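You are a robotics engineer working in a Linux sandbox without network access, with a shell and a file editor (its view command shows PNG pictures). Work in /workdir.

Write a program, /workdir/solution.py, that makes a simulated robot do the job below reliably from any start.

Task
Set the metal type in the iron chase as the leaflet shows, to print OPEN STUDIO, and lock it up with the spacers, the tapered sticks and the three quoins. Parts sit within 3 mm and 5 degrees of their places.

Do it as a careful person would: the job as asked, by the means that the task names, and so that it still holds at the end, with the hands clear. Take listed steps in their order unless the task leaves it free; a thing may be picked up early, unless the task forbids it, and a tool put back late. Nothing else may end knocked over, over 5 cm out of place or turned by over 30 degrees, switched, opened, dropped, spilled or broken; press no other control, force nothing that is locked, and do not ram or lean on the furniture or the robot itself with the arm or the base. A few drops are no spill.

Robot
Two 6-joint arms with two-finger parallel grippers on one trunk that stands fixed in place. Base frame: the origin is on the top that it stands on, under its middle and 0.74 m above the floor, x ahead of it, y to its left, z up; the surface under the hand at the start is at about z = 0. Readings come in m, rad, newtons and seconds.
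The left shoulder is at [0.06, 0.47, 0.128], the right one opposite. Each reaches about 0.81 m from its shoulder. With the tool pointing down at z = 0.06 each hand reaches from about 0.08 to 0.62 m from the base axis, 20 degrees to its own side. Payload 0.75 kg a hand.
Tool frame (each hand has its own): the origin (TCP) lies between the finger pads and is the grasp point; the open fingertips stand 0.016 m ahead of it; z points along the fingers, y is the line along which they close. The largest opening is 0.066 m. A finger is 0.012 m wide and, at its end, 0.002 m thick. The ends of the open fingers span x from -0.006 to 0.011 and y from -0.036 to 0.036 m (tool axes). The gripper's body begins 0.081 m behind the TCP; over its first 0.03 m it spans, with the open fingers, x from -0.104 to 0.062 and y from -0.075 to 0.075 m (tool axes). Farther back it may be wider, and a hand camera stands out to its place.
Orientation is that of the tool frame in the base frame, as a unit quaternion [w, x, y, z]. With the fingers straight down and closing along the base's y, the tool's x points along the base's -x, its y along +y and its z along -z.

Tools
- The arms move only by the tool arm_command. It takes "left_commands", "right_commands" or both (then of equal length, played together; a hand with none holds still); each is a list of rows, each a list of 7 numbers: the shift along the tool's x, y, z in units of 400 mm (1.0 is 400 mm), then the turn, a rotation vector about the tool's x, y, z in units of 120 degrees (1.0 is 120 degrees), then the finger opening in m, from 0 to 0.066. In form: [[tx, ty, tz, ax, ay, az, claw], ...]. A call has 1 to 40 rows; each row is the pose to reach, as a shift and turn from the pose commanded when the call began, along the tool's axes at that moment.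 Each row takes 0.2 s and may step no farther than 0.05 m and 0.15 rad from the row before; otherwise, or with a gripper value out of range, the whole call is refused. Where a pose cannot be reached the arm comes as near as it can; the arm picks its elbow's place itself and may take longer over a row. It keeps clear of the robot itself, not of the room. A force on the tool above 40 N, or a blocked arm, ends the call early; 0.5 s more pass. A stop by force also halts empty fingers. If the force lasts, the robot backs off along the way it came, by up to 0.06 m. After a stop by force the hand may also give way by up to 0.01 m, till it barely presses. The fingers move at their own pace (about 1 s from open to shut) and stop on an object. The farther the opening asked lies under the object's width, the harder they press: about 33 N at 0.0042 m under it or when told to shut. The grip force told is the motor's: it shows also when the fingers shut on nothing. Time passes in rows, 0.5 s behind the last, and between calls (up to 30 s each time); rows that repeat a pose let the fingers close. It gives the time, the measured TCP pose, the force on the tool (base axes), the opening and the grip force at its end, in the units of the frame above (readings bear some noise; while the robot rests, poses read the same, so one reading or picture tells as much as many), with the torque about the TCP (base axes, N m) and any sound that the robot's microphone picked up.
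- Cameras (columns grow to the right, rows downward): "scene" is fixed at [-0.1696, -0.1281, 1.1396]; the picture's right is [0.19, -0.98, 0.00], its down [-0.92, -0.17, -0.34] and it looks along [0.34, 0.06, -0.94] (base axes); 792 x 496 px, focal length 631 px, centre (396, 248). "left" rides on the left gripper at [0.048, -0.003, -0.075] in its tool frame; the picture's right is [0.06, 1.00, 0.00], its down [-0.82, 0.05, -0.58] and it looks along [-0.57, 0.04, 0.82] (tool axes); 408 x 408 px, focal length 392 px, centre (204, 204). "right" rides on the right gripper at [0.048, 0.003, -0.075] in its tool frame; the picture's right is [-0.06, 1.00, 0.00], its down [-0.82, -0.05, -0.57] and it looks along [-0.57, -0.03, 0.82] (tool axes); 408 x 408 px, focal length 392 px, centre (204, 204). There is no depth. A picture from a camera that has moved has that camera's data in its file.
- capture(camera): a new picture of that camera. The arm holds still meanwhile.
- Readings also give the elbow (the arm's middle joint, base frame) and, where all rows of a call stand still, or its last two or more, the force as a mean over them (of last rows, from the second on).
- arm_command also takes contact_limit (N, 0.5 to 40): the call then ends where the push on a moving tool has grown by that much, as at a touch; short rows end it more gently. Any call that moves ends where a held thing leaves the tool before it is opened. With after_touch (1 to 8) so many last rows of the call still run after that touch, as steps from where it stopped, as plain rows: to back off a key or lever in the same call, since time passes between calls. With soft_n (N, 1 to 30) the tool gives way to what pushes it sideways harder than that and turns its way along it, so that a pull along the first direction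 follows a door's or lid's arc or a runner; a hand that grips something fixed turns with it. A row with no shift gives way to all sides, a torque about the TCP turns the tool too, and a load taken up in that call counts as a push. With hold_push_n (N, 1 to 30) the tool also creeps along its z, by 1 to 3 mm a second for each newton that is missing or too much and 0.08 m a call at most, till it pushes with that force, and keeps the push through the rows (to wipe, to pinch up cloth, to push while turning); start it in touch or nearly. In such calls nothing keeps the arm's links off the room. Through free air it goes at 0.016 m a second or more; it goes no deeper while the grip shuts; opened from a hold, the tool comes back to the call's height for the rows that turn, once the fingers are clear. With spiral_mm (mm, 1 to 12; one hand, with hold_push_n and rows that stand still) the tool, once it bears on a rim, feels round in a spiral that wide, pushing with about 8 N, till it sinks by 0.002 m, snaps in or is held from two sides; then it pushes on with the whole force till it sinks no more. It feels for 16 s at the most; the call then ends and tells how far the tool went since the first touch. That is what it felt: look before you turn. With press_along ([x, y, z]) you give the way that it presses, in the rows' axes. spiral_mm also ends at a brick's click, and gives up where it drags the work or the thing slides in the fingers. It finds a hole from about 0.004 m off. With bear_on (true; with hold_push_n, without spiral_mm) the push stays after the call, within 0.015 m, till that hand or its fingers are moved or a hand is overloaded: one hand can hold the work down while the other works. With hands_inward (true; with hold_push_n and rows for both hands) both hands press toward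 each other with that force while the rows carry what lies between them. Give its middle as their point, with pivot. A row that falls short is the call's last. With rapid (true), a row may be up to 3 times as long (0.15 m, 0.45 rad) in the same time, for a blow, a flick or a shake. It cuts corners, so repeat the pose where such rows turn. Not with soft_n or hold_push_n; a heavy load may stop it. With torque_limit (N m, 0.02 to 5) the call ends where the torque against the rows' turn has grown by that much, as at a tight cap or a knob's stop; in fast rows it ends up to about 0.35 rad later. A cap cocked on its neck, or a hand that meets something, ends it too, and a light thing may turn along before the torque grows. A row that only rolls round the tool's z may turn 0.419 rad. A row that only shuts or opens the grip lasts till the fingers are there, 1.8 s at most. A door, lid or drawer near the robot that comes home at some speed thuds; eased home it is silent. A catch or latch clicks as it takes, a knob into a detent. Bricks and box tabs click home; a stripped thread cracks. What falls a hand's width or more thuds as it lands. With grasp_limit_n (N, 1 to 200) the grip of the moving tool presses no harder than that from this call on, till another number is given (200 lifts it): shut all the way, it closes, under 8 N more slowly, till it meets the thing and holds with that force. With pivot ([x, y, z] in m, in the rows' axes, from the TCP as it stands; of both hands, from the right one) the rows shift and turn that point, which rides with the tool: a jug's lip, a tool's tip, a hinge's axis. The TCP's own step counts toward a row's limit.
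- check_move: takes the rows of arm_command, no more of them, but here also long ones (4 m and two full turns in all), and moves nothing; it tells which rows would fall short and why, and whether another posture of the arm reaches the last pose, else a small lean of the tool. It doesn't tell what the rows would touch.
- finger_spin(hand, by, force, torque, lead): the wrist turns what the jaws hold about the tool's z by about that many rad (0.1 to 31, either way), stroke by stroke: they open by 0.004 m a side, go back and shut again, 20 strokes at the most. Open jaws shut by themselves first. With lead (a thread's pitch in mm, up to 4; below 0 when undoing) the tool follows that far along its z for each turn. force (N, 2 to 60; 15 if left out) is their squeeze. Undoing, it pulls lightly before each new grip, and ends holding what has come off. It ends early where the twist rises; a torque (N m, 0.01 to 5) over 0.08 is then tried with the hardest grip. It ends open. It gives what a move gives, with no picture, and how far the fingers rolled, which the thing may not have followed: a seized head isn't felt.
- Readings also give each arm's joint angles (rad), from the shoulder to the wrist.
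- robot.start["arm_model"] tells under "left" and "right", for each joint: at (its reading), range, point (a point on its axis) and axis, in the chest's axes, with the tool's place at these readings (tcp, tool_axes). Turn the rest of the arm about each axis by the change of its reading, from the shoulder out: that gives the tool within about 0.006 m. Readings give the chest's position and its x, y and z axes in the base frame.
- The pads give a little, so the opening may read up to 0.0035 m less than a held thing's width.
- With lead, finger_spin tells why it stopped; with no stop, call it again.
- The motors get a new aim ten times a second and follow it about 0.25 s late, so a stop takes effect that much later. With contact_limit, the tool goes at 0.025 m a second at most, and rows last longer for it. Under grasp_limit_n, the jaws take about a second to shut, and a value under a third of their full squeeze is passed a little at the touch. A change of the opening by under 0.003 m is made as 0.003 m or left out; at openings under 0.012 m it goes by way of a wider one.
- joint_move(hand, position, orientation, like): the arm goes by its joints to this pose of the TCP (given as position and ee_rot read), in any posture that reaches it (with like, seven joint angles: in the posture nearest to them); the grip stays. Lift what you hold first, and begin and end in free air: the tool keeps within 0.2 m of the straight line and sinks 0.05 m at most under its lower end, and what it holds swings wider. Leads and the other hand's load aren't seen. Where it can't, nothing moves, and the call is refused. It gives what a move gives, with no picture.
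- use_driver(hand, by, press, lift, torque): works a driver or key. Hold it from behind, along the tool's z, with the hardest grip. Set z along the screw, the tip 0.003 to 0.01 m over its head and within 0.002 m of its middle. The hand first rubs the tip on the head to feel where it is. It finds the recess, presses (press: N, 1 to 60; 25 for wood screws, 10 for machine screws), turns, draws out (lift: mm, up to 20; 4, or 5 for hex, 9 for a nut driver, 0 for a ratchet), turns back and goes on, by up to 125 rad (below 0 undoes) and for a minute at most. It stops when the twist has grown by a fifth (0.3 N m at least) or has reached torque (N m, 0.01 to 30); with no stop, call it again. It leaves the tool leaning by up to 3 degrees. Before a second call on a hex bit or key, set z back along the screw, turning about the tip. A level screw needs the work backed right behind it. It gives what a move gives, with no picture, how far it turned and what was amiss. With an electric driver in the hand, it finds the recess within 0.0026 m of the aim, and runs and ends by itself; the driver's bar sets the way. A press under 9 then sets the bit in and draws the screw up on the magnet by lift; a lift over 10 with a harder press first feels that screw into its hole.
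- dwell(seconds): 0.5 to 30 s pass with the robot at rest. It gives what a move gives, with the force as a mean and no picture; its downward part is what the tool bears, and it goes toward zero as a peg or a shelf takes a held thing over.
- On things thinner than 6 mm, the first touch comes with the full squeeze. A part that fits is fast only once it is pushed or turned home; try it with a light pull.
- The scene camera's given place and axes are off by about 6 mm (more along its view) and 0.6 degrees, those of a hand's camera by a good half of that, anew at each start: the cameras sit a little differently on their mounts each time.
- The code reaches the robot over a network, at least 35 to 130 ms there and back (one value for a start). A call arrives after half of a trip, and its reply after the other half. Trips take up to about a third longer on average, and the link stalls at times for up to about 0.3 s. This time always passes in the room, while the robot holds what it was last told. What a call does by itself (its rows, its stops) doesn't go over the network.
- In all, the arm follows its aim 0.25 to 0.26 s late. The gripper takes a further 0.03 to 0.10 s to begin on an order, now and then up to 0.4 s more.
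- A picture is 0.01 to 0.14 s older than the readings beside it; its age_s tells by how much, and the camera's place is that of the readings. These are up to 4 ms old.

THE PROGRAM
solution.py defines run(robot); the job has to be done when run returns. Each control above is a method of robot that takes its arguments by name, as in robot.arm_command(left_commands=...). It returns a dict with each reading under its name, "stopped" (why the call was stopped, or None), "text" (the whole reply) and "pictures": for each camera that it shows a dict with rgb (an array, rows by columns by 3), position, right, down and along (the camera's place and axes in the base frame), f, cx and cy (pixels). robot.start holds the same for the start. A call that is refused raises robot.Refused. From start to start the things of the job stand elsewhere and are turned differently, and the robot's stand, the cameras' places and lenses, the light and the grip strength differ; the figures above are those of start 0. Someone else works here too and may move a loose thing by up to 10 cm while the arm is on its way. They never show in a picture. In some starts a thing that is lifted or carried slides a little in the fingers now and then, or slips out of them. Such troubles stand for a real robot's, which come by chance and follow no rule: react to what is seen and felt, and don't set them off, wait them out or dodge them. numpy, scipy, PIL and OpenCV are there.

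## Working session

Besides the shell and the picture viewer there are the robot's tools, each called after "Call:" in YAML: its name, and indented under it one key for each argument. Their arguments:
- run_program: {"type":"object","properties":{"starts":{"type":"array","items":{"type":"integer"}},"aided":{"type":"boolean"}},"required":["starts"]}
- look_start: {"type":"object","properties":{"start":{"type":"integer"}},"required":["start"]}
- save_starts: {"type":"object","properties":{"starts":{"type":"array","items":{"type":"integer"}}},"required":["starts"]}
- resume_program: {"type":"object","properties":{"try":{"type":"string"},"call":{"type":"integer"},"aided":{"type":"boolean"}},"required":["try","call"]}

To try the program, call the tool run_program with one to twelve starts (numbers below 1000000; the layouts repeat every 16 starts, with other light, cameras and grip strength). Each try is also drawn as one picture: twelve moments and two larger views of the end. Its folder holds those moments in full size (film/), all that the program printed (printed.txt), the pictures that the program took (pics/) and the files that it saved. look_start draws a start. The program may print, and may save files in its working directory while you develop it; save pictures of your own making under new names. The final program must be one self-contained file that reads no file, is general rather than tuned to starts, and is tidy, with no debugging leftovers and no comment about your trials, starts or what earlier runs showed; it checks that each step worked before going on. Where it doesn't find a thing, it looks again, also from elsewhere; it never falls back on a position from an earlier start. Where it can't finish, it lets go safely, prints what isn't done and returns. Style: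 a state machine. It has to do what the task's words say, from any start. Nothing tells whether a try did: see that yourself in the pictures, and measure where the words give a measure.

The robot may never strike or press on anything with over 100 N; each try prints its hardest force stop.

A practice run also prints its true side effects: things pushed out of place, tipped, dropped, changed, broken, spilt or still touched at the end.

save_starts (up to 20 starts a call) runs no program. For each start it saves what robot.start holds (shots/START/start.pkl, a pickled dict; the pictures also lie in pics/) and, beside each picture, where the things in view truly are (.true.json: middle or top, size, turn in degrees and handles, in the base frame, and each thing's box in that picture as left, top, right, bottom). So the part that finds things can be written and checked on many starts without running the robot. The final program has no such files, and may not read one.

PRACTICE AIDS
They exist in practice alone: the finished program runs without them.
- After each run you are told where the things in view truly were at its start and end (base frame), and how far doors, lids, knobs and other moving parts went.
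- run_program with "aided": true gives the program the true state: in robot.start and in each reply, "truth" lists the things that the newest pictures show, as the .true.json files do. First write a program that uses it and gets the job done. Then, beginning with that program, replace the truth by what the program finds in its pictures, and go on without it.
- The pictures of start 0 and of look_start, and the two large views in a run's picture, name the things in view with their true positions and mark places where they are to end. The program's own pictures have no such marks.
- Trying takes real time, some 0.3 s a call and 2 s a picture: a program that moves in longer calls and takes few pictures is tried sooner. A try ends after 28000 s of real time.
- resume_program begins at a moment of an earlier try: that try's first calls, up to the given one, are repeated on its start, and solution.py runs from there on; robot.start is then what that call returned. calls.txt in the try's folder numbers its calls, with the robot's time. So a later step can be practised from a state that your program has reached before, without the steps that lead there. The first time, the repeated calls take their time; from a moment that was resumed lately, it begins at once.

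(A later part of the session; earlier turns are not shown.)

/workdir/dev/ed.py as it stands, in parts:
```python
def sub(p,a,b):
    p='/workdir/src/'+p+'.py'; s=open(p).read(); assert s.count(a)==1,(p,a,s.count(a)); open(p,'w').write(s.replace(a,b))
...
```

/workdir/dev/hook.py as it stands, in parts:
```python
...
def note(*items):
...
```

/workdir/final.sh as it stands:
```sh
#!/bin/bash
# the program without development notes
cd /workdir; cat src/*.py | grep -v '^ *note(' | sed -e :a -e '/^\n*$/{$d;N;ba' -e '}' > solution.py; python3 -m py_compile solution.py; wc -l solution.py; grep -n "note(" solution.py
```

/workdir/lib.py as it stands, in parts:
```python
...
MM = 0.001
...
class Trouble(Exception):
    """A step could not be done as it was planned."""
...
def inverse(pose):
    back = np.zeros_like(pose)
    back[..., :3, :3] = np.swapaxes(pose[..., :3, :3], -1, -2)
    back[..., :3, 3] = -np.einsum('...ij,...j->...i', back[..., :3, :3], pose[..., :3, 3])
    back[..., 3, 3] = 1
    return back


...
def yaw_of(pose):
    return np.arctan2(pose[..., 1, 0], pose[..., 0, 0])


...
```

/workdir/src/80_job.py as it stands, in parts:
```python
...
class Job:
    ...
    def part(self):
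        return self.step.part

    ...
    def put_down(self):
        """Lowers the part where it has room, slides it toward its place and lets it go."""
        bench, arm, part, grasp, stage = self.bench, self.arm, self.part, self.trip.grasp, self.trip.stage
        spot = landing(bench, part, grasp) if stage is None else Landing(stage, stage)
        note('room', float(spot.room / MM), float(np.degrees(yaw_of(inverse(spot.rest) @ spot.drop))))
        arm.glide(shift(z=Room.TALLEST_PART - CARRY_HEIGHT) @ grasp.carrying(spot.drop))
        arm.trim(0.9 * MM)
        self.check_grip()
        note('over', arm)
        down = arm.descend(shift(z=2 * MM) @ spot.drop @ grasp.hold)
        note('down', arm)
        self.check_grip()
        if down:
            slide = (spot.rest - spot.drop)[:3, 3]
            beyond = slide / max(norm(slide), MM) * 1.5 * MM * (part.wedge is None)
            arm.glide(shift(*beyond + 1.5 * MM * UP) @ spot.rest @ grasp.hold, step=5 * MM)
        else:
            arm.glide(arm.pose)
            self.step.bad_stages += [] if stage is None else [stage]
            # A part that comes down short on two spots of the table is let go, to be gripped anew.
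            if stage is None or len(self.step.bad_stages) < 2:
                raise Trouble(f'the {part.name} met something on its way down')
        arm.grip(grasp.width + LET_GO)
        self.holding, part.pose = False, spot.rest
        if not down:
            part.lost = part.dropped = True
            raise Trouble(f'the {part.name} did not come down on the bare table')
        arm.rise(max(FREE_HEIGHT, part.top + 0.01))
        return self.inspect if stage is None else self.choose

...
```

```bash
cd /workdir; cat > /tmp/e.py <<'EOF'
from dev.ed import *
sub('src/80_job.py', """        note('room', float(spot.room / MM), float(np.degrees(yaw_of(inverse(spot.rest) @ spot.drop))))
""", """        note('room', float(spot.room / MM), float(np.degrees(yaw_of(inverse(spot.rest) @ spot.drop))))
        if spot.room < 0:
            raise Trouble(f'there is no room for the {part.name} as it is held')
""")
EOF
cp /tmp/e.py ./e_tmp.py; ./py e_tmp.py; rm e_tmp.py; cat dev/ed.py; grep -n "no room" src/80_job.py; cat src/70_bench.py
```

```text
def sub(p,a,b):
    p='/workdir/src/'+p+'.py'; s=open(p).read(); assert s.count(a)==1,(p,a,s.count(a)); open(p,'w').write(s.replace(a,b))
def between(p,a,b,new):
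    p='/workdir/src/'+p+'.py'; s=open(p).read(); assert s.count(a)==1,(p,a,s.count(a)); i=s.index(a); j=s.index(b,i+1) if b else len(s); open(p,'w').write(s[:i]+new+s[j:])
# ---------------------------------------------------------------------------------------------
# The bench: what is known of the things on it, and how the arms get about and look at them
# ---------------------------------------------------------------------------------------------

TABLE_CELLS = at_height(grid(np.arange(-0.04, 0.67, 0.02), np.arange(-0.6, 0.57, 0.02)), 0.01)
# Heights, yaws and pitches of the survey's pictures: varied, so that they calibrate the arm well.
SURVEY_STANCES = [(0.21, 0, -10), (0.21, 50, 10), (0.2, 100, -15), (0.15, 145, 15), (0.21, 90, 15), (0.21, 30, -20),
                  (0.21, -20, 10), (0.2, -70, -15), (0.21, -110, 10), (0.15, -145, -10), (0.21, -60, -5),
                  (0.21, 0, -15), (0.11, 20, 20), (0.1, -10, -10)]


def coverage(arm, tools, points, border=22, steepness=40 * DEG):
    """Which of the points the hand's camera shows well from each of these tool poses."""
    cameras = tools @ arm.kinematics.mount
    pixels = arm.lens.pixels(carry(inverse(cameras), points))
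    sight = cameras[..., None, :3, 3] - points
    steep = sight[..., 2] > np.cos(steepness) * norm(sight)
    return steep & (sample(arm.lens.room(arm.kinematics.mount, WIDE_OPEN), pixels) > border)


class Bench:
    def __init__(self, robot):
        self.arms = [Arm(robot, 'left'), Arm(robot, 'right')]
        self.room = Room(self.arms)
        self.chase, self.parts = make_chase(), make_parts()
        self.set_parts = []
        self.parked = set()
        self.surveyed = False

    # What is known

    @property
    def lost(self):
        return [thing for thing in [self.chase] + self.parts if thing.lost]

    def known(self, *but):
        return [thing for thing in [self.chase] + self.parts
                if not thing.lost and thing not in but and not (self.chase.lost and self.in_chase(thing))]

    def solids(self, *but):
        return np.concatenate([self.room.solids] + [thing.solids for thing in self.known(*but)])

    def in_chase(self, part):
        """Whether a part stands upright on the chase's floor."""
        pose = inverse(self.chase.pose) @ part.pose
        return (np.abs(pose[:2, 3]) < BED / 2 * MM).all() and abs(pose[2, 3] - FLOOR) < 2 * MM and pose[2, 2] > 0.99

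    def offsets(self, part, pose=None):
        """How far each corner of a part lies from its place, in the chase's axes."""
        pose = inverse(self.chase.pose) @ (part.pose if pose is None else pose)
        return carry(pose - part.place, part.shape.corners[:4])[:, :2]

    def move_chase(self, pose):
        for part in filter(self.in_chase, self.parts):
            part.pose = pose @ inverse(self.chase.pose) @ part.pose
        self.chase.pose, self.chase.lost = pose, False

    def unset(self, part):
        self.set_parts = [other for other in self.set_parts if other is not part]

    # Getting about

    def other(self, arm):
        return self.arms[arm is self.arms[0]]

    def allows(self, arm, tool, opening):
        """Whether the robot lets a hand come down to this pose. It is asked only close to its own body."""
        if self.room.body_clearance(np.array([tool, raised(tool)])).min() > 0.045:
            return True
        self.park(self.other(arm))
        try:
            return arm.may_follow(np.r_[self.room.way(arm, arm.goal, raised(tool)), [tool]], opening)
        except (Trouble, arm.robot.Refused):
            return False

    def travel(self, arm, goal, opening=None, load=NO_LOAD):
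        """Takes a hand through free air, after the other hand has got out of the way."""
        self.park(self.other(arm))
        self.move(arm, goal, opening, load)

    def move(self, arm, goal, opening, load=NO_LOAD):
        self.parked.discard(arm)
        if not arm.aim_known:
            arm.fix_aim()
        arm.bias = np.zeros(6)
        arm.unwind()
        poses = list(self.room.way(arm, arm.goal, goal, load))
        before = poses[-2] if len(poses) > 1 else arm.goal
        easing = before @ screw(unscrew(inverse(before) @ goal) * 0.8)
        stopped = arm.follow(poses[:-1] + [easing, goal, goal], opening)
        if stopped:
            raise Trouble(f'the {arm.hand} hand was stopped on its way: {stopped}')

    @staticmethod
    def parking(arm):
        return arm.kinematics.from_polar(np.array([-arm.side * 4 * DEG, 0.28, 0.2, 0, 0, 0]))

    def park(self, arm):
        if arm not in self.parked:
            self.move(arm, self.parking(arm), WIDE_OPEN)
            self.parked.add(arm)

    def look_from(self, arm, tool):
        self.travel(arm, tool, WIDE_OPEN)
        return arm.look()

    # Looking over the table

    def outlook(self, arm, worth, heights, yaws, pitches):
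        """The tool pose that shows most of the table's cells by their worth, or None."""
        polar = grid(-arm.side * np.arange(-12, 110, 5) * DEG, np.arange(0.16, 0.62, 0.03), heights,
                     np.multiply(yaws, DEG), np.multiply(pitches, DEG), [0])
        tools = arm.kinematics.from_polar(polar)
        own_side = arm.side * tools[:, 1, 3] > -0.06
        free = own_side & arm.kinematics.reaches(tools) & (self.room.clearance(tools) > 0.035)
        gains = np.concatenate([coverage(arm, chunk, TABLE_CELLS[worth > 0]) @ worth[worth > 0]
                                for chunk in np.array_split(tools[free], free.sum() // 400 + 1)])
        effort = np.abs(polar[free] - arm.kinematics.polar(arm.goal)) @ (2, 5, 5, 1.5, 1.5, 1.5)
        return tools[free][np.argmax(gains / (12 + effort))] if gains.max(initial=0) > 2 else None

    def survey(self, arm, turned):
        """Pictures of an arm's side of the table, with all the stances turned by so many degrees."""
        away = norm(TABLE_CELLS[:, :2] - arm.kinematics.shoulder[:2])
        worth = 1.0 * ((away < 0.62) & (away > 0.1) & (arm.side * TABLE_CELLS[:, 1] > -0.1))
        worth[self.room.distance(TABLE_CELLS) < 0] *= 0.4
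        views = []
        for height, yaw, pitch in SURVEY_STANCES:
            tool = self.outlook(arm, worth + 0.02 * (worth > 0), [height], [yaw + turned], [pitch])
            if tool is not None:
                views.append(self.look_from(arm, tool))
                worth[coverage(arm, tool, TABLE_CELLS)] *= 0.25
        arm.wood = wood_chroma(views) if arm.wood is None else arm.wood
        return views

    def scan(self, wanted):
        """Pictures that together show these cells of the table."""
        worth, views = 1.0 * (wanted & (self.room.distance(TABLE_CELLS) > 0.01)), []
        for arm in sorted(self.arms, key=lambda arm: -arm.side * (worth @ TABLE_CELLS[:, 1])):
            for _ in range(14):
                tool = self.outlook(arm, worth, [0.16], range(-135, 136, 45), [-30, -10, 15])
                if tool is None:
                    break
                views.append(self.look_from(arm, tool))
                worth[coverage(arm, tool, TABLE_CELLS, 40)] = 0
        return views

    def find(self, views, area):
        """Finds the lost things that stand upright in an area. The chase comes first: its walls look like sticks."""
        if self.chase.lost:
            for pose in search([self.chase], views, area, self.solids(), 6).values():
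                self.move_chase(pose)
        if not self.chase.lost:
            wanted = [part for part in self.lost if not part.dropped]
            for part, pose in search(wanted, views, area, self.solids()).items():
                part.lay(pose)

    # Looking closely

    def stance(self, arm, points, lowest_tips, eyes=()):
        """The cost and the tool pose of an arm's best view of some points, from a side other than these eyes'."""
        middle = points.mean(0)
        yaw, pitch, roll, distance, angle = grid(np.arange(-180, 180, 20) * DEG, span(40, 10) * DEG,
                                                 span(25, 25) * DEG if eyes else [0], [0.16, 0.2, 0.24],
                                                 np.array([17, 24]) * DEG).T
        tools = tool_pose(0, 0, 0, yaw, pitch, roll)
        target = arm.kinematics.mount[:3, 3] + distance[:, None] * np.c_[-np.sin(angle), 0 * angle, np.cos(angle)]
        tools[:, :3, 3] = middle - np.einsum('nij,nj->ni', tools[:, :3, :3], target)
        sight = ((tools @ arm.kinematics.mount)[:, :3, 3] - middle) / distance[:, None]
        effort = np.abs(arm.kinematics.joints(tools) - arm.wanted) @ (1, 1, 1, 0.5, 0.5, 0.5)
        costs = (self.room.strain(arm, tools) + 10 * (1 - coverage(arm, tools, points, 18, 55 * DEG).mean(1))
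                 + 12 * (1 - sight[:, 2]) + 6 * distance + np.nan_to_num(effort) / (1 + len(eyes))
                 + sum(8 * np.exp(-(norm(sight - unit(eye - middle)) / 0.45) ** 2) for eye in eyes))
        costs[((tools @ FINGERTIPS)[:, 2, 3] < lowest_tips) | (self.room.body_clearance(tools) < 0.04)] = np.inf
        return costs.min(), tools[costs.argmin()]

    def close_up(self, part, first_choice):
        """A near picture of a part, by this arm if it can take one."""
        points = carry(part.pose, part.shape.rim(part.shape.radius / 3, part.shape.height))
        for arm in (first_choice, self.other(first_choice)):
            cost, tool = self.stance(arm, points, FREE_HEIGHT)
            if cost < 9:
                return self.look_from(arm, tool)
        raise Trouble(f'the {part.name} cannot be seen from near')

    def look_round(self, spot):
        """Pictures of a spot from three sides."""
        cells = grid(span(0.06, 0.02), span(0.06, 0.02))
        points, views = at_height(spot[:2] + cells[norm(cells) < 0.065], 0.015), []
        for _ in range(3):
            stances = [(*self.stance(arm, points, 0.07, [view.eye for view in views]), arm) for arm in self.arms]
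            cost, tool, arm = min(stances, key=lambda stance: stance[0])
            if np.isfinite(cost):
                views.append(self.look_from(arm, tool))
        return views

    # Measuring

    def measure_chase(self, views, near):
        """Fits the chase together with the parts that are set in it, so that it is truest near a point.

        False if the views show that it is not where it should be.
        """
        inside = shift(*-carry(inverse(self.chase.pose), near[None])[0])
        anchor = self.chase.pose @ inverse(inside)
        wires = [self.chase.shape.wire]
        for part in self.set_parts:
            wire = part.shape.wire.moved(part.place)
            wires.append(replace(wire, weights=wire.weights * wire.on_mark) if part.shape.marks else wire)
        wire, solids = joined(wires).moved(inside), self.solids(self.chase, *self.set_parts)
        reach = np.array([2.5 * MM, 2.5 * MM, 0, 0, 0, DEG])
        spread = np.array([2 * MM, 2 * MM, 0.6 * MM, 0.2 * DEG, 0.2 * DEG, 0.7 * DEG])
        fit = fit_wire(wire, anchor, views, solids, reach, spread)
        if fit.score < 0.6:
            shifted = fit_wire(wire, anchor, views, solids, 5 * reach, spread)
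            note('wide', shifted, anchor)
            fit = shifted if shifted.score > fit.score + 0.15 and shifted.shown > 15 else fit
        note('chase', fit, anchor)
        if fit.score > 0.5 and fit.shown > 10 and gap_to(near, self.chase.solids) < 0.03:
            self.move_chase(level(*fit.pose[:2, 3], yaw_of(fit.pose), near[2]) @ inside)
        return (0.43 - fit.score) * fit.shown < 0.5

    def measure(self, part, views, *other_guesses):
        """Fits a part near where it should be. Gives the fit, and how sure it is of the part, from 0 to 1."""
        solids = self.solids(part)

        def merit(fit):
            return fit.evidence - 3 * max(0, overlap(part.shape, fit.pose, solids) / MM - 1.5)

        def best_fit(poses):
            fits = [fit_flat(part.shape, pose, views, solids, reach) for pose in poses for reach in (5 * MM, 1.5 * MM)]
            return max(fits, key=merit)

        fit = best_fit([part.pose, *other_guesses])
        if not part.reversible and part not in self.set_parts:
            flipped = best_fit([fit.pose @ flip for flip in part.shape.flips])
            note('flip', part.name, round(fit.evidence, 1), round(flipped.evidence, 1), round(fit.score, 2), round(flipped.score, 2))
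            if flipped.score > max(0.6, fit.score) and flipped.evidence > fit.evidence + 1.5:
                fit = flipped
        colour = colour_match(part, fit.pose, views, solids)
        note(part.name, fit, part.pose, colour)
        return fit, fit.score * min(1, 0.6 + colour)

    def update(self, part, view, *other_guesses):
        """Brings a part's pose up to date. False if it does not show where it should be."""
        fit, sure = self.measure(part, [view], *other_guesses)
        if sure > 0.5:
            part.pose = fit.pose
        return sure > 0.5

    def review(self, views, spot):
        """Checks the things that the views show well. Those that are gone from where they were are lost."""
        if not self.chase.lost and gap_to(spot, self.chase.solids) < 0.12:
            self.chase.lost = not self.measure_chase(views, spot)
        for part in self.known(self.chase):
            points, solids = part.shape.upper_points(part.pose), self.solids(part)
            showing = [view for view in views if view.shows(points, solids).mean() > 0.7]
            if not showing and part not in self.set_parts and overlap(part.shape, part.pose, solids) > 5 * MM:
                part.lost = part.dropped = True
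            if showing and norm(points - spot).min() < 0.09:
                fit, sure = self.measure(part, showing)
                stray = norm(self.offsets(part, fit.pose)).max() > 3 * MM
                part.lost = sure < (0.5 if part.dropped and part not in self.set_parts else 0.35)
                if part.lost or (sure > 0.5 and stray):
                    self.unset(part)
                if sure > 0.5 and part not in self.set_parts:
                    part.pose = fit.pose

    def locate_lost(self, views, spot):
        """Finds the lost parts that lie near a spot, any way up. Where two fit the same thing, the better has it."""
        if self.chase.lost:
            return
        known = joined([thing.shape.wire.moved(thing.pose) for thing in self.known()])
        fits = [(part, locate(part, spot, views, known, self.solids())) for part in self.lost]
        for part, fit in sorted([item for item in fits if item[1]], key=lambda item: -item[1].evidence):
            if overlap(part.shape, fit.pose, self.solids()) < 3.5 * MM:
                part.lay(fit.pose)

    def examine(self, spot):
        """Looks at a spot from all sides, and brings what is known of the things there up to date."""
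        spot = at_height(spot[:2], 0.02)
        views = self.look_round(spot)
        if views:
            self.locate_lost(views, spot)
            lost = self.lost
            self.review(views, spot)
            if self.lost != lost:
                self.locate_lost(views, spot)

Traceback (most recent call last):
  File "/workdir/e_tmp.py", line 2, in <module>
    sub('src/80_job.py', """        note('room', float(spot.room / MM), float(np.degrees(yaw_of(inverse(spot.rest) @ spot.drop))))
    ~~~^^^^^^^^^^^^^^^^^^^^^^^^^^^^^^^^^^^^^^^^^^^^^^^^^^^^^^^^^^^^^^^^^^^^^^^^^^^^^^^^^^^^^^^^^^^^^^^^^^^^^^^^^^^^^^^^^^^^^^^^^^^
  File "/workdir/dev/ed.py", line 2, in sub
    p='/workdir/src/'+p+'.py'; s=open(p).read(); assert s.count(a)==1,(p,a,s.count(a)); open(p,'w').write(s.replace(a,b))
                                 ~~~~^^^
FileNotFoundError: [Errno 2] No such file or directory: '/workdir/src/src/80_job.py.py'
```

```bash
cd /workdir; cat > e_tmp.py <<'EOF'
from dev.ed import *
sub('80_job', """        note('room', float(spot.room / MM), float(np.degrees(yaw_of(inverse(spot.rest) @ spot.drop))))
""", """        note('room', float(spot.room / MM), float(np.degrees(yaw_of(inverse(spot.rest) @ spot.drop))))
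        if spot.room < 0:
            raise Trouble(f'there is no room for the {part.name} as it is held')
""")
EOF
./py e_tmp.py; rm e_tmp.py; grep -n "no room" src/80_job.py; ./final.sh; cat src/20_kin.py src/30_grip.py src/40_view.py src/45_calib.py | grep -v '^ *note('
```

```text
246:            raise Trouble(f'there is no room for the {part.name} as it is held')
2542 solution.py
# ---------------------------------------------------------------------------------------------
# Kinematics. Joints: waist, shoulder, elbow, forearm roll, wrist pitch, wrist roll
# ---------------------------------------------------------------------------------------------

UPPER_ARM, UPPER_ARM_BEND, FOREARM, WRIST_TO_TCP = 0.30585, 0.19595, 0.3, 0.1998
JOINT_LOW = np.array([-2.4, -1.2, 0.42, -1.3, 0.3, -2.86])
JOINT_HIGH = np.array([2.4, 1.15, 2.9, 1.3, 2.08, 2.86])


class Kinematics:
    """One arm's geometry, and what has been learnt of how its readings are off."""

    # Joint offsets (6), shift and turn of the foot (6), shift and turn of the camera (6).
    SPREAD = np.r_[np.array([2, 1.5, 1.5, 5, 3, 5]) * DEG, [2 * MM] * 3, 0.4 * DEG, 0.4 * DEG, 1e-6,
                   [4 * MM] * 3, [0.4 * DEG] * 3]

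    def __init__(self, shoulder, mount):
        self.shoulder = np.asarray(shoulder, float)
        self.given_mount = mount
        self.adopt(np.zeros(len(self.SPREAD)))

    def adopt(self, errors):
        self.errors = errors
        self.offsets = errors[:6]
        self.foot = shift(*self.shoulder) @ screw(errors[6:12]) @ shift(*-self.shoulder)
        self.mount = shift(*errors[12:15]) @ self.given_mount @ screw(np.r_[0, 0, 0, errors[15:18]])

    def read_pose(self, joints):
        """The tool's pose as the robot reckons it from these joints."""
        q = np.moveaxis(joints, -1, 0)
        return (shift(*self.shoulder) @ turn(2, q[0]) @ turn(1, q[1] + UPPER_ARM_BEND) @ shift(z=UPPER_ARM)
                @ turn(1, q[2] - UPPER_ARM_BEND) @ shift(z=FOREARM)
                @ turn(2, q[3]) @ turn(1, q[4]) @ turn(2, q[5]) @ shift(z=WRIST_TO_TCP))

    def read_joints(self, pose):
        """The inverse of read_pose; NaN where the pose is out of reach."""
        wrist = pose[..., :3, 3] - WRIST_TO_TCP * pose[..., :3, 2] - self.shoulder
        out, reach = norm(wrist[..., :2]), norm(wrist)
        with np.errstate(invalid='ignore'):
            bend = np.arccos((reach ** 2 - UPPER_ARM ** 2 - FOREARM ** 2) / (2 * UPPER_ARM * FOREARM))
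        waist = np.arctan2(wrist[..., 1], wrist[..., 0])
        lean = np.arctan2(out, wrist[..., 2]) - np.arctan2(FOREARM * np.sin(bend), UPPER_ARM + FOREARM * np.cos(bend))
        rest = turn(1, -lean - bend) @ turn(2, -waist) @ pose
        return np.stack([waist, lean - UPPER_ARM_BEND, bend + UPPER_ARM_BEND,
                         np.arctan2(rest[..., 1, 2], rest[..., 0, 2]),
                         np.arccos(np.clip(rest[..., 2, 2], -1, 1)),
                         np.arctan2(rest[..., 2, 1], -rest[..., 2, 0])], -1)

    def pose(self, joints):
        """Where the tool truly is at these joint readings."""
        return self.foot @ self.read_pose(joints + self.offsets)

    def joints(self, pose):
        """The joint readings at which the tool is truly at this pose."""
        return self.read_joints(inverse(self.foot) @ pose) - self.offsets

    def reaches(self, pose):
        joints = self.joints(pose)
        both = np.stack([joints, joints + self.offsets])
        return np.all((both > JOINT_LOW) & (both < JOINT_HIGH), axis=(0, -1))

    def polar(self, pose):
        """Bearing, radius, height, yaw against the bearing, pitch and roll of a tool pose."""
        away = pose[:2, 3] - self.shoulder[:2]
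        bearing = np.arctan2(away[1], away[0])
        yaw, pitch, roll = Rotation.from_matrix((pose @ DOWN)[:3, :3]).as_euler('ZYX')
        return np.array([bearing, norm(away), pose[2, 3], wrap(yaw - bearing), pitch, roll])

    def from_polar(self, polar):
        bearing, radius, z, yaw, pitch, roll = np.moveaxis(polar, -1, 0)
        return tool_pose(self.shoulder[0] + radius * np.cos(bearing), self.shoulder[1] + radius * np.sin(bearing),
                         z, bearing + yaw, pitch, roll)


# ---------------------------------------------------------------------------------------------
# The gripper's shape, in the tool frame
# ---------------------------------------------------------------------------------------------

WIDE_OPEN, PAD_GIVE = 0.066, 0.4 * MM
FINGERTIPS = shift(3.6 * MM, 0, 16 * MM)
# Fingertips at this height pass over all the parts.
FREE_HEIGHT = 0.05
# Cuts through a finger: height over its tip, its x from and to, its y (beyond the tip's inner face) from and to.
FINGER_CUTS = np.array([[0, -1.4, 8.6, 0, 1.6], [48, -19.2, 17.7, 5, 23.2], [53, -21, 28, 5.5, 26],
                        [74, -28, 31, 7.5, 27]]) * MM
# Balls that hold the hand: x, y, z, radius.
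BODY_BALLS = np.array([
    [0, 0, -0.095, 0.04], [0.012, 0.058, -0.095, 0.027], [-0.012, 0.058, -0.095, 0.027],
    [0.012, -0.058, -0.095, 0.027], [-0.012, -0.058, -0.095, 0.027], [0.052, 0, -0.08, 0.016],
    [-0.088, 0, -0.125, 0.036], [-0.05, 0, -0.14, 0.025], [0, 0, -0.15, 0.04], [0, 0, -0.2, 0.045]])
HAND_BALLS = np.r_[BODY_BALLS, [[0, 0.04, -0.05, 0.028], [0, -0.04, -0.05, 0.028],
                                [0.002, 0.034, -0.005, 0.014], [0.002, -0.034, -0.005, 0.014]]]
NO_LOAD = np.zeros((0, 4))


def finger_corners(side, opening):
    """The four corners of each cut through a finger (cuts x 4 x 3)."""
    return np.array([[(x, side * (opening / 2 + y), FINGERTIPS[2, 3] - height)
                      for x, y in ((x0, y0), (x1, y0), (x1, y1), (x0, y1))] for height, x0, x1, y0, y1 in FINGER_CUTS])


def finger_points(opening):
    """Points all over the lower parts of both fingers."""
    points = []
    for side in (-1, 1):
        tip, root = finger_corners(side, opening)[:2]
        cuts = tip + (root - tip) * np.r_[np.linspace(0, 0.56, 19), 0.65, 0.75, 0.87, 1][:, None, None]
        points += [cuts, (cuts + np.roll(cuts, 1, 1)) / 2]
    return np.concatenate(points).reshape(-1, 3)


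def finger_solids(opening):
    """The lower parts of both fingers, each as its bounding planes."""
    return np.array([ConvexHull(finger_corners(side, opening)[:2].reshape(-1, 3)).equations for side in (-1, 1)])


def raised(tool, height=FREE_HEIGHT, up=UP):
    """A tool pose moved up till the fingertips are at this height."""
    return shift(*np.multiply.outer(up / up[2], np.maximum(0, height - (tool @ FINGERTIPS)[..., 2, 3]))) @ tool


# ---------------------------------------------------------------------------------------------
# Pictures
# ---------------------------------------------------------------------------------------------

BURNT = 247


def camera_pose(shot):
    pose = shift(*shot['position'])
    pose[:3, :3] = Rotation.from_matrix(np.array([shot['right'], shot['down'], shot['along']]).T).as_matrix()
    return pose


def sample(image, pixels):
    """Bilinear samples of an image at pixels (... x 2)."""
    flat = np.clip(np.nan_to_num(pixels.reshape(-1, 2), nan=-9), -9, 9000).astype(np.float32)
    padded = np.pad(flat, ((0, 1024 - len(flat) % 1024), (0, 0))).reshape(-1, 1024, 2)
    values = cv2.remap(image, padded, None, cv2.INTER_LINEAR, borderMode=cv2.BORDER_CONSTANT)
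    return values.reshape(-1, *image.shape[2:])[:len(flat)].reshape(pixels.shape[:-1] + image.shape[2:])


class Lens:
    def __init__(self, shot):
        self.rows, self.columns = shot['rgb'].shape[:2]
        self.focal = shot['f']
        self.centre = np.array([shot['cx'], shot['cy']]) - 0.5

    def pixels(self, points):
        """Where points of the camera's frame show."""
        return points[..., :2] / np.maximum(points[..., 2:], 1e-3) * self.focal + self.centre

    def rays(self, pixels):
        flat = (pixels - self.centre) / self.focal
        return np.concatenate([flat, np.ones_like(flat[..., :1])], -1)

    def room(self, mount, opening):
        """For each pixel, how many pixels away the nearest finger or border is."""
        free = np.zeros((self.rows, self.columns), np.uint8)
        free[1:-1, 1:-1] = 1
        for side in (-1, 1):
            cuts = self.pixels(carry(inverse(mount), finger_corners(side, opening)))
            for lower, upper in zip(cuts, cuts[1:]):
                hull = cv2.convexHull(np.clip(np.r_[lower, upper], -2e4, 2e4).round().astype(np.int32))
                cv2.fillConvexPoly(free, hull, 0)
        return cv2.distanceTransform(free, cv2.DIST_L2, 3)


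class View:
    """One picture of a hand's camera."""

    def __init__(self, arm, shot):
        self.arm, self.lens, self.opening = arm, arm.lens, arm.width
        self.rgb = np.asarray(shot['rgb'])[..., :3]
        read = camera_pose(shot) @ inverse(arm.kinematics.given_mount)
        read[:3, 3] = arm.read[:3, 3]
        self.joints = arm.kinematics.read_joints(read)
        self.smooth = cv2.GaussianBlur(self.rgb.astype(np.float32), (0, 0), 0.7)
        self.log = np.log(self.smooth + 8)
        self.settle()

    def settle(self, nudge=np.eye(4)):
        """Works out the camera's place from the arm's calibration."""
        self.tool = self.arm.kinematics.pose(self.joints) @ nudge
        self.pose = self.tool @ self.arm.kinematics.mount
        self.eye = self.pose[:3, 3]
        self.room = self.lens.room(self.arm.kinematics.mount, self.opening)

    @cached_property
    def tint(self):
        """Each pixel's chroma against the table's. Where a warm colour is burnt out, it counts as table."""
        burnt = (self.smooth[..., 0] > BURNT) & (self.smooth[..., 2] < 0.87 * BURNT)
        return np.float32((chroma(self.log) - self.arm.wood) * ~burnt[..., None])

    def pixels(self, points):
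        return self.lens.pixels((points - self.eye) @ self.pose[:3, :3])

    def shows(self, points, solids):
        """Which points are in the picture, hidden neither by the fingers nor by these solids."""
        return (sample(self.room, self.pixels(points)) > 6) & ~hidden(points, self.eye, solids)

    def on_plane(self, pixels, height):
        rays = self.lens.rays(pixels) @ self.pose[:3, :3].T
        return self.eye + rays * (height - self.eye[2]) / np.minimum(rays[..., 2:], -1e-3)


def chroma(log):
    """Blueness and greenness against red, of logarithmic colours."""
    return np.stack([log[..., 2] - log[..., 0], log[..., 1] - log[..., 0]], -1)


# ---------------------------------------------------------------------------------------------
# Self-calibration on the table's grain
# ---------------------------------------------------------------------------------------------

GRAIN_HEIGHT = 0.5 * MM


def wood_chroma(views):
    """The table's colour as this camera gives it: the commonest warm colour in its pictures."""
    colours = np.concatenate([chroma(view.log)[(view.room > 15) & (view.smooth.max(-1) < BURNT)][::11]
                              for view in views])
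    colours = colours[(colours[:, 0] < -0.25) & (colours[:, 1] > -0.45)]
    middle = np.median(colours, 0)
    return np.median(colours[norm(colours - middle) < 0.15], 0)


def grain_features(view):
    """Marks in the table's grain: their pixels, their rough places and their descriptors."""
    cell, cells = 0.7 * MM, 560
    middle = view.on_plane(view.lens.centre - (0, 60), 0)
    steps = (np.arange(cells) - cells / 2) * cell
    points = np.stack([*np.meshgrid(middle[0] + steps, middle[1] + steps), np.zeros((cells, cells))], -1)
    pixels = view.pixels(points)
    wood = (norm(sample(view.tint, pixels)) < 0.2) & (sample(view.room, pixels) > 8)
    wood = cv2.morphologyEx(wood.astype(np.uint8), cv2.MORPH_CLOSE, np.ones((11, 11)))
    grey = sample(view.log, pixels).mean(-1)
    grey = cv2.GaussianBlur(grey, (0, 0), 0.8) - cv2.GaussianBlur(grey, (0, 0), 7)
    marks, descriptors = cv2.SIFT_create(900, contrastThreshold=0.02).detectAndCompute(
        np.clip(128 + 900 * grey, 0, 255).astype(np.uint8), cv2.erode(wood, np.ones((13, 13))))
    if len(marks) < 12:
        return None
    places = middle[:2] + (np.array([mark.pt for mark in marks]) - 0.25 - cells / 2) * cell
    return view.pixels(np.c_[places, np.zeros(len(places))]), places, descriptors


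def match_grain(views):
    """Rows of: two views' numbers and the rays along which they see the same mark."""
    found = [(number, grain_features(view)) for number, view in enumerate(views)]
    rows = []
    for (i, first), (j, second) in itertools.combinations([item for item in found if item[1]], 2):
        if norm(first[1].mean(0) - second[1].mean(0)) > 0.35:
            continue
        gaps = np.hypot(*(first[1].T[:, :, None] - second[1].T[:, None, :]))
        pairs = cv2.BFMatcher().knnMatch(first[2], second[2], k=2, mask=(gaps < 0.1).astype(np.uint8))
        pairs = np.array([(pair[0].queryIdx, pair[0].trainIdx) for pair in pairs
                          if len(pair) == 2 and pair[0].distance < 0.75 * pair[1].distance])
        if len(pairs) < 12:
            continue
        warp, agree = cv2.findHomography(first[1][pairs[:, 0]] / MM, second[1][pairs[:, 1]] / MM, cv2.RANSAC, 0.9)
        if warp is None or agree.sum() < 12:
            continue
        pairs = pairs[agree[:, 0] > 0]
        for a, b in pairs[::len(pairs) // 50 + 1]:
            rows.append(np.r_[i, j, views[i].lens.rays(first[0][a]), views[j].lens.rays(second[0][b])])
    return np.array(rows).reshape(-1, 8)


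def calibrate(arms, views):
    """Fits both arms' errors so that all pictures agree on the table. Gives each view's match count."""
    matches = match_grain(views)
    first, second = matches[:, 0].astype(int), matches[:, 1].astype(int)
    size = len(Kinematics.SPREAD)
    spread = np.r_[np.tile(Kinematics.SPREAD, len(arms)), np.tile([0.2 * MM] * 3 + [0.04 * DEG] * 3, len(views))]
    values = np.r_[np.concatenate([arm.kinematics.errors for arm in arms]), np.zeros(6 * len(views))]
    joints = np.array([view.joints for view in views])
    owner = np.array([arms.index(view.arm) for view in views])

    def cameras(values):
        poses = np.zeros((len(views), 4, 4))
        nudges = screw(values[size * len(arms):].reshape(-1, 6))
        for number, arm in enumerate(arms):
            arm.kinematics.adopt(values[number * size:(number + 1) * size])
            own = owner == number
            poses[own] = arm.kinematics.pose(joints[own]) @ nudges[own] @ arm.kinematics.mount
        return poses

    def misses(a, b):
        rays = np.einsum('nij,nj->ni', a[:, :3, :3], matches[:, 2:5])
        marks = a[:, :3, 3] - rays * ((a[:, 2, 3] - GRAIN_HEIGHT) / rays[:, 2])[:, None]
        seen = np.einsum('nji,nj->ni', b[:, :3, :3], marks - b[:, :3, 3])
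        return (seen[:, :2] / seen[:, 2:] - matches[:, 5:7]) * views[0].lens.focal

    tiny, rows = 1e-6, np.arange(len(matches))
    for round_number in range(18):
        poses = cameras(values)
        miss = misses(poses[first], poses[second])
        by_camera = np.zeros((len(matches), 2, len(views), 6))
        for axis, step in enumerate(screw(np.eye(6) * tiny)):
            by_camera[rows, :, first, axis] = (misses(poses[first] @ step, poses[second]) - miss) / tiny
            by_camera[rows, :, second, axis] = (misses(poses[first], poses[second] @ step) - miss) / tiny
        chain = np.array([unscrew(inverse(poses) @ cameras(values + step)).ravel() / tiny
                          for step in np.eye(len(values)) * tiny]).T
        weight = np.repeat(2 / (1 + (norm(miss) / max(1.0, 80 * 0.65 ** round_number)) ** 2), 2)
        by_camera = by_camera.reshape(2 * len(matches), 6 * len(views))
        normal = chain.T @ (by_camera.T @ (by_camera * weight[:, None])) @ chain + np.diag(spread ** -2)
        slope = chain.T @ (by_camera.T @ (weight * miss.ravel())) + values / spread ** 2
        values = values - np.linalg.solve(normal, slope)
    cameras(values)
    for view, nudge in zip(views, screw(values[size * len(arms):].reshape(-1, 6))):
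        view.settle(nudge)
    good = norm(miss) < 1.5
    return np.bincount(np.r_[first[good], second[good]], minlength=len(views))
```

```bash
cd /workdir; cat src/50_shapes.py src/52_parts.py src/55_room.py | grep -v '^ *note('
```

```text
# ---------------------------------------------------------------------------------------------
# Shapes. A solid is six planes (outward normal and offset), so that solids stack into one array
# ---------------------------------------------------------------------------------------------

def outward(outline):
    """The unit normals of an outline's sides, to the right of the way round it."""
    sides = np.roll(outline, -1, 0) - outline
    return np.c_[sides[:, 1], -sides[:, 0]] / norm(sides)[:, None]


def prism(outline, bottom, top):
    normals = outward(outline)
    return np.r_[np.c_[normals, np.zeros(4), -(normals * outline).sum(1)], [[0, 0, 1, -top], [0, 0, -1, bottom]]]


def rectangle(x, y, length, width):
    return np.array([(x, y), (x + length, y), (x + length, y + width), (x, y + width)], float)


NO_SOLIDS = np.zeros((0, 6, 4))


def plane_gaps(points, solids):
    return np.tensordot(points, solids[..., :3], (-1, -1)) + solids[..., 3]


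def gap_to(points, solids):
    """About how far each point lies outside the nearest solid; below zero inside one."""
    return plane_gaps(points, solids).max(-1).min(-1, initial=1.0)


def hidden(points, eye, solids):
    """Which points a solid hides from the eye."""
    near, far = plane_gaps(points, solids) + 0.2 * MM, plane_gaps(eye, solids) + 0.2 * MM
    crossing = near / np.where(near == far, -1e-9, near - far)
    entry = np.where(far < near, crossing, 0).max(-1)
    leaving = np.where(far >= near, crossing, 1).min(-1)
    return (entry < leaving).any(-1)


def cut_up(outline, longest):
    """An outline's sides in pieces (n x 2 x 2), and each piece's outward normal."""
    pieces, normals = [], []
    for start, end, normal in zip(outline, np.roll(outline, -1, 0), outward(outline)):
        stops = np.linspace(start, end, int(norm(end - start) / longest) + 2)
        pieces += zip(stops, stops[1:])
        normals += [normal] * (len(stops) - 1)
    return np.array(pieces), np.array(normals)


def at_height(points, height):
    return np.concatenate([points, np.zeros_like(points[..., :1]) + height], -1)


@dataclass
class Wire:
    """What pictures can show of a thing: its edges in pieces, and the solids that hide them.

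    A piece of a raised mark has a light side. It shows at the mark's foot where that side faces
    the eye, and else at the mark's top.
    """
    solids: np.ndarray
    feet: np.ndarray
    tops: np.ndarray
    light_sides: np.ndarray
    weights: np.ndarray

    @property
    def on_mark(self):
        return self.light_sides.any(1)

    def pieces(self, eye):
        facing = ((eye - self.feet[:, 0]) * self.light_sides).sum(-1) > 0
        return np.where(facing[:, None, None], self.feet, self.tops)

    def weights_from(self, eye):
        """The pieces' weights. A mark that is seen nearly edge-on tells nothing."""
        normals, sight = np.cross(self.light_sides, self.feet[:, 1] - self.feet[:, 0]), eye - self.feet[:, 0]
        squareness = (normals * sight).sum(-1) / (norm(normals) * norm(sight) + 1e-12)
        return self.weights * np.where(self.on_mark, np.clip(4 * (squareness - 0.3), 0, 1), 1)

    def moved(self, pose):
        return Wire(self.solids @ inverse(pose), carry(pose, self.feet), carry(pose, self.tops),
                    self.light_sides @ pose[:3, :3].T, self.weights)


def joined(wires):
    return Wire(*map(np.concatenate, zip(*[vars(wire).values() for wire in wires])))


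def box_wire(outline, bottom, top):
    """The edges of a box. A short side weighs nearly as much as a long one."""
    flat, normals = cut_up(outline, 5 * MM + norm(outline).max() / 10)
    weights = (3 / (normals @ normals.T > 0.99).sum(1)) ** 0.7
    uprights = np.stack([at_height(outline, bottom + MM), at_height(outline, top - MM)], 1)
    pieces = np.concatenate([at_height(flat, bottom), at_height(flat, top), uprights])
    return Wire(NO_SOLIDS, pieces, pieces, np.zeros((len(pieces), 3)), np.r_[0.7 * weights, 1.3 * weights, np.ones(4)])


def mark_wire(outline, foot, top):
    flat, normals = cut_up(outline, 8 * MM)
    return Wire(NO_SOLIDS, at_height(flat, foot), at_height(flat, top), at_height(normals, 0), np.ones(len(flat)))


def centroid(outline):
    following = np.roll(outline, -1, 0)
    areas = outline[:, 0] * following[:, 1] - outline[:, 1] * following[:, 0]
    return areas @ (outline + following) / (3 * areas.sum())


class Shape:
    """A box with a four-sided outline, perhaps hollow, perhaps with a mark on its top."""

    TOP, BOTTOM = 4, 5
    OPPOSITE_FACES = [(0, 2), (1, 3), (4, 5)]
    # The corners of each face. Corners 0 to 3 are the lower ones.
    FACES = np.array([(0, 1, 5, 4), (1, 2, 6, 5), (2, 3, 7, 6), (3, 0, 4, 7), (4, 5, 6, 7), (0, 1, 2, 3)])

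    def __init__(self, outline, height, marks=(), relief=0.0, hollow=None, floor=0.0):
        self.outline, self.height, self.marks, self.relief = outline, height, marks, relief
        self.radius = norm(outline).max()
        self.box = prism(outline, 0, height)
        self.corners = np.r_[at_height(outline, 0), at_height(outline, height)]
        self.middle = np.r_[centroid(outline), height / 2]
        self.size = np.ptp(self.corners, axis=0)
        self.rims, solids = [outline], [self.box]
        wires = [box_wire(outline, 0, height)] + [mark_wire(mark, height, height + relief) for mark in marks]
        if hollow is not None:
            self.rims.append(hollow)
            wires.append(box_wire(hollow, floor, height))
            solids = [prism(outline, 0, floor)] + [
                prism(np.array([outline[k - 1], outline[k], hollow[k], hollow[k - 1]]), 0, height) for k in range(4)]
        self.wire = replace(joined(wires), solids=np.array(solids))
        self.rests = np.array([self.rest(face) for face in range(6)])
        # Half turns after which the shape looks much the same.
        flank = int(norm(outline[1] - outline[0]) < norm(outline[2] - outline[1]))
        axes = shift(*self.middle) @ frame(self.box[flank, :3] - self.box[flank + 2, :3], UP)
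        self.flips = [axes @ turn(axis, np.pi) @ inverse(axes) for axis in ([2] if marks else range(3))]

    def rest(self, face):
        """The shape's pose as it lies on this face at the origin."""
        if face == self.BOTTOM:
            return np.eye(4)
        if face == self.TOP:
            return shift(z=self.height + self.relief) @ DOWN
        tipped = turn(1, np.pi / 2) @ turn(2, -np.arctan2(*self.box[face, 1::-1]))
        return shift(*-carry(tipped, self.corners[self.FACES[face]]).mean(0)) @ tipped

    def facing(self, pose, way):
        """The face that looks most nearly this way."""
        return int(np.argmax(self.box[:, :3] @ (way @ pose[:3, :3])))

    def ground(self, pose):
        """The frame under the face on which the shape lies."""
        return pose @ inverse(self.rests[self.facing(pose, -UP)])

    def face_points(self, face):
        """Points spread over a face, off its middle."""
        corners = self.corners[self.FACES[face]]
        a, b, c, d = np.roll(corners, int(norm(corners[1] - corners[0]) < norm(corners[2] - corners[1])), 0)
        along, across = grid([0.15, 0.38, 0.62, 0.85], [0.2, 0.8]).T[..., None]
        return (1 - across) * (a + (b - a) * along) + across * (d + (c - d) * along)

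    def upper_points(self, pose):
        """Points spread over the face that is uppermost at this pose."""
        return carry(pose, self.face_points(self.facing(pose, UP)))

    def rim(self, spacing, height):
        """Points round the outline at this height."""
        return at_height(cut_up(self.outline, spacing)[0][:, 0], height)

    def spine(self, count):
        """Points along the middle of the shape, from end to end."""
        half = np.diag(self.size / 2)[np.argmax(self.size)]
        return self.corners.mean(0) + np.linspace(-half, half, count)


# ---------------------------------------------------------------------------------------------
# The job as the leaflet shows it. Outlines are in millimetres from the chase's inner corner at
# the white mark: x runs down the page and y to the right
# ---------------------------------------------------------------------------------------------

BED, WALL, FLOOR, RIM = np.array([153, 209]), 14, 8 * MM, 24 * MM
# Colours of top faces: blueness and greenness against the table's.
GREY, BROWN, YELLOW = (0.58, 0.18), (-0.03, -0.29), (-0.53, -0.04)
GREEN, BLUE, RED = (0.68, 0.77), (1.43, 0.5), (-0.36, -0.69)


def loop(*numbers):
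    return np.reshape(numbers, (-1, 2)).astype(float)


def mirrored(axis, *numbers):
    half = loop(*numbers)
    return np.r_[half, half[::-1] * np.where(np.arange(2) == axis, -1, 1)]


def half_turned(*numbers):
    return np.r_[loop(*numbers), -loop(*numbers)]


# Glyphs about their blocks' middles. Each loop has the glyph on its left.
STAR_ANGLES = np.arange(16) * np.pi / 8
GLYPHS = {
    'star': [np.c_[np.cos(STAR_ANGLES), np.sin(STAR_ANGLES)] * np.tile([9.5, 4.5], 8)[:, None]],
    'N': [half_turned(-18.5, -13.5, 18.5, -13.5, 18.5, -5.5, 0.8, 5.5, 18.5, 5.5)],
    'E': [mirrored(0, 4.3, -8, 4.3, 2.5, 9.5, 2.5, 9.5, -10, 18.5, -10, 18.5, 10)],
    'P': [loop(-18.5, 10.8, -18.5, -2.5, -17.8, -5.2, -15.2, -8.5, -11.2, -10.4, -5, -11, 1.1, -9.9, 4.7, -7.6,
               6.6, -3.5, 6.6, 2.5, 18.5, 2.5, 18.5, 10.8), loop(-9.5, 2.5, -2.1, 2.5, -2.4, -1, -5.8, -2.5, -9.2, -1)],
    'O': [mirrored(0, 3, -12.9, 8.5, -12, 13.7, -9.7, 17.3, -5.5, 18.5, 0, 17.3, 5.5, 13.7, 9.7, 8.5, 12, 3, 12.9),
          mirrored(0, 2.3, 4.9, 6.6, 4.1, 9.4, 1.8, 9.4, -1.8, 6.6, -4.1, 2.3, -4.9)],
    'I': [rectangle(-18.5, -6, 37, 12)],
    'D': [mirrored(0, 0.5, -12, 10.3, -10.4, 16.4, -6.2, 18.5, 1.3, 18.5, 12),
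          mirrored(0, 9.5, 4, 9.4, 0.4, 7.5, -2.5, 2, -3.7)],
    'U': [mirrored(1, 9.5, -1.3, 8, -3.1, 4.8, -4.3, -18.5, -4.4, -18.5, -12.5, 6, -12.4, 12.6, -10.6, 16.5, -7.2,
                   18.3, -2.7)],
    'T': [mirrored(1, -18.5, -11.6, -9, -11.6, -9, -4, 18.5, -4)],
    'S': [loop(-18.5, -0.7, -17.4, -5.1, -14.7, -8.3, -11.2, -9.8, -7, -10.2, -6.9, -3.2, -9, -2.7, -10.4, -1.3,
               -10, 1.9, -7.7, 2.6, -6.3, 1.5, -3.7, -5.4, -1.8, -8.4, 1.3, -10.2, 6.1, -10.9, 11.6, -10.1, 15.4, -8.2,
               17.6, -5.2, 18.5, 0.4, 17.4, 5.5, 15.9, 7.9, 13.3, 9.8, 9.7, 10.7, 5.9, 10.8, 5.9, 3.6, 9, 2.9,
               10.1, 1.3, 9.8, -2, 7.2, -2.8, 5.7, -1.4, 2.7, 6.3, 0.7, 8.5, -2.7, 10.2, -8.6, 10.5, -13.2, 9.5,
               -16.2, 7.2, -18, 3.6)],
}
BLOCK_WIDTHS = {'star': 22, 'N': 30, 'E': 23, 'P': 24, 'O': 29, 'I': 15, 'D': 27, 'U': 28, 'T': 26, 'S': 25}


@dataclass(eq=False)
class Part:
    """A thing of the job. Its place is given in the chase's frame, its pose in the base frame.

    A reversible part may go in turned by half a turn. A quoin's wedge is the way out of its slot.
    The pose of a lost part tells only where to begin looking. Mishaps are the arms and grasps
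    with which something went wrong.
    """
    name: str
    shape: Shape
    colour: tuple
    place: np.ndarray = None
    reversible: bool = False
    wedge: tuple = None
    pose: np.ndarray = field(default_factory=lambda: shift(0.3))
    lost: bool = True
    dropped: bool = False
    mishaps: list = field(default_factory=list)

    @property
    def solids(self):
        return self.shape.wire.solids @ inverse(self.pose)

    @property
    def top(self):
        return carry(self.pose, self.shape.corners)[:, 2].max() + self.shape.relief

    @property
    def upright(self):
        return self.shape.facing(self.pose, UP) == Shape.TOP

    @property
    def plain(self):
        """Whether it is a plain bar, the same either way up."""
        return self.reversible and not self.shape.marks

    def lay(self, pose):
        """Notes where the part has been found."""
        upside_down = self.shape.facing(pose, UP) == Shape.BOTTOM
        self.pose, self.lost = pose @ self.shape.rests[Shape.TOP] if upside_down and self.plain else pose, False


def make_chase():
    inner = rectangle(*-BED / 2, *BED) * MM
    outer = rectangle(*-BED / 2 - WALL, *BED + 2 * WALL) * MM
    white = outer[0] + loop(2.6, 2.6, 2.6, 40, 11, 40, 11, 11, 40, 11, 40, 2.6) * MM
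    return Part('chase', Shape(outer, RIM, [white], hollow=inner, floor=FLOOR), GREY)


def make_part(name, outline, height, colour, reversible=False, glyph=(), wedge=None):
    middle = outline.mean(0)
    shape = Shape((outline - middle) * MM, height * MM, [points * MM for points in glyph], 3 * MM if glyph else 0.0)
    return Part(name, shape, colour, shift(*(middle - BED / 2) * MM, FLOOR), reversible, wedge)


def make_row(top, signs):
    lefts = 17 + np.cumsum([0] + [BLOCK_WIDTHS[sign] for sign in signs])
    return [make_part(f'{sign} block', rectangle(top, left, 42, BLOCK_WIDTHS[sign]), 20, GREY,
                      sign in ('star', 'N', 'O', 'I'), GLYPHS[sign]) for sign, left in zip(signs, lefts)]


def make_parts():
    """The parts in the order in which they go in."""
    return [
        make_part('short spacer', rectangle(0, 0, 108, 17), 16, BROWN, True),
        make_part('long spacer', rectangle(0, 17, 17, 149), 16, BROWN, True),
        *make_row(17, ['star', 'N', 'E', 'P', 'O', 'star']),
        make_part('thin strip', rectangle(59, 17, 8, 149), 16, YELLOW, True),
        *make_row(67, 'OIDUTS'),
        make_part('short stick', loop(0, 167, 108, 167, 108, 178.2, 0, 191.7), 16, GREY),
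        make_part('long stick', loop(109, 0, 139, 0, 118.25, 166, 109, 166), 16, GREY),
        make_part('green quoin', loop(40, 187.9, 76, 183.4, 76, 209, 40, 209), 20, GREEN, wedge=(1, -1 / 16)),
        make_part('red quoin', loop(136.5, 24.5, 153, 24.5, 153, 60.5, 132, 60.5), 20, RED, wedge=(-1 / 16, 1)),
        make_part('blue quoin', loop(126.5, 104.5, 153, 104.5, 153, 140.5, 122, 140.5), 20, BLUE, wedge=(-1 / 16, 1))]


# ---------------------------------------------------------------------------------------------
# Clearance from the big things, and ways between poses
# ---------------------------------------------------------------------------------------------

def lowest(poses, balls):
    """The height of the lowest point of these balls of the tool frame."""
    return (carry(poses, balls[:, :3])[..., 2] - balls[:, 3]).min(-1)


class Room:
    """The things that stand taller than the parts: the post, the arms' feet and the leaflet."""

    LEAFLET_LEAN = 17 * DEG
    NEXT_BENCH = -0.665
    TALLEST_PART = 0.036

    def __init__(self, arms):
        # Upright cylinders: x, y, radius, top.
        self.cylinders = [(0, 0, 0.05, 0.06), (0, 0, 0.036, 1.0)]
        for arm in arms:
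            x, y, _ = arm.kinematics.shoulder
            self.cylinders += [(x, y, 0.106, 0.02), (x, y, 0.072, 0.085), (x, y, 0.058, 0.175),
                               (x - 0.12, y, 0.06, 0.06)]
        # The middle of the leaflet's foot, with x pointing behind it. Till it is found, all the far side is shunned.
        self.leaflet, self.leaflet_found = level(0.475, 0, 0), False

    def set_leaflet(self, pose):
        if pose is not None:
            self.leaflet, self.leaflet_found = pose, True

    @property
    def solids(self):
        """The leaflet, a tent."""
        half = 0.22 if self.leaflet_found else 0.36
        tent = prism(rectangle(0, -half, 0.25, 2 * half), 0, 0.3)
        tent[3] = tent[3] @ turn(1, -self.LEAFLET_LEAN)
        return tent[None] @ inverse(self.leaflet)

    def body_distance(self, points):
        x, y, z = np.moveaxis(points, -1, 0)
        gaps = []
        for cx, cy, radius, top in self.cylinders:
            out, up = np.hypot(x - cx, y - cy) - radius, z - top
            gaps.append(np.minimum(np.maximum(out, up), 0) + np.hypot(np.maximum(out, 0), np.maximum(up, 0)))
        return np.min(gaps, 0)

    def distance(self, points):
        next_bench = points[..., 1] - self.NEXT_BENCH + np.maximum(0, points[..., 2] - 0.3)
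        return np.min([next_bench, gap_to(points, self.solids), self.body_distance(points)], 0)

    def body_clearance(self, poses):
        """The least gap between the hand and the robot's own post and feet."""
        return (self.body_distance(carry(poses, HAND_BALLS[:, :3])) - HAND_BALLS[:, 3]).min(-1)

    def clearance(self, poses, balls=HAND_BALLS):
        """The least gap between the hand (or these balls of the tool frame) and the big things."""
        return (self.distance(carry(poses, balls[:, :3])) - balls[:, 3]).min(-1)

    def strain(self, arm, poses):
        """How awkward each tool pose is for the arm; infinite where it must not work."""
        joints = arm.kinematics.joints(poses)
        slack = np.minimum(joints - JOINT_LOW - (0, 0, 0.15, 0, 0, 0), JOINT_HIGH - joints).min(-1)
        gap = self.clearance(poses)
        stretch = norm(poses[..., :3, 3] - arm.kinematics.shoulder)
        past_post = (-arm.side * joints[..., 0] > 85 * DEG) & (stretch > 0.45)
        usable = arm.kinematics.reaches(poses) & (slack > 0.04) & (gap > 5 * MM) & ~past_post
        usable &= lowest(poses, BODY_BALLS) > self.TALLEST_PART
        return np.where(usable, 8 * np.maximum(0, 0.25 - slack) + 50 * np.maximum(0, 0.03 - gap), np.inf)

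    def way(self, arm, start, goal, load=NO_LOAD):
        """Tool poses, one to a row, from the start to the goal. A load is carried at half the pace."""
        kinematics, balls, pace = arm.kinematics, np.r_[HAND_BALLS, load], 0.55 if len(load) else 1
        first, last = kinematics.polar(start), kinematics.polar(goal)
        ends = self.clearance(np.array([start, goal]), balls)
        floor = min(self.TALLEST_PART, lowest(np.array([start, goal]), balls).min() - 3 * MM)

        def attempt(by_joints, margin, stops):
            poses = []
            for a, b in zip(stops, stops[1:]):
                change = np.abs(b - a)
                length = np.hypot(change[0] * max(a[1], b[1]), norm(change[1:3]))
                twist = np.hypot(abs(b[0] + b[3] - a[0] - a[3]), norm(change[4:]))
                rows = int(max(length / (0.042 * pace), twist / 0.13)) + 1
                if by_joints:
                    a, b = kinematics.joints(kinematics.from_polar(np.array([a, b])))
                poses.append((kinematics.pose if by_joints else kinematics.from_polar)(np.linspace(a, b, rows + 1)[1:]))
            poses = np.concatenate(poses)
            rows = np.arange(len(poses)) * 0.002 * pace
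            needed = np.minimum(margin, np.minimum(ends[0] + rows, ends[1] + rows[::-1]) - 0.001)
            # Between two rows, the wrist could roll through its end stop.
            jumps = np.abs(np.diff(kinematics.joints(np.r_[[start], poses]), axis=0))
            free = (kinematics.reaches(poses[:-1]).all() and jumps.max() < 1 and lowest(poses, balls).min() > floor
                    and (self.clearance(poses, balls) >= needed).all())
            return poses if free else None

        height = max(first[2], last[2])
        bearings = np.r_[np.linspace(first[0], last[0], 3), -arm.side * np.array([15, 40, 60]) * DEG]
        places = grid(bearings, [0.24, 0.3, 0.36, 0.42, 0.48], [height, height + 0.05])
        detours = norm((places - first[:3]) * (0.4, 1, 9)) + norm((places - last[:3]) * (0.4, 1, 9))
        routes = [[first, last]] + [[first, *[np.r_[place, turned] for turned in turns], last]
                                    for place in places[np.argsort(detours)]
                                    for turns in ([(first[3:] + last[3:]) / 2], [first[3:], last[3:]])]
        for manner in itertools.product((False, True), (0.03, 0.012), routes):
            poses = attempt(*manner)
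            if poses is not None:
                return poses
        raise Trouble(f'no free way for the {arm.hand} hand')
```

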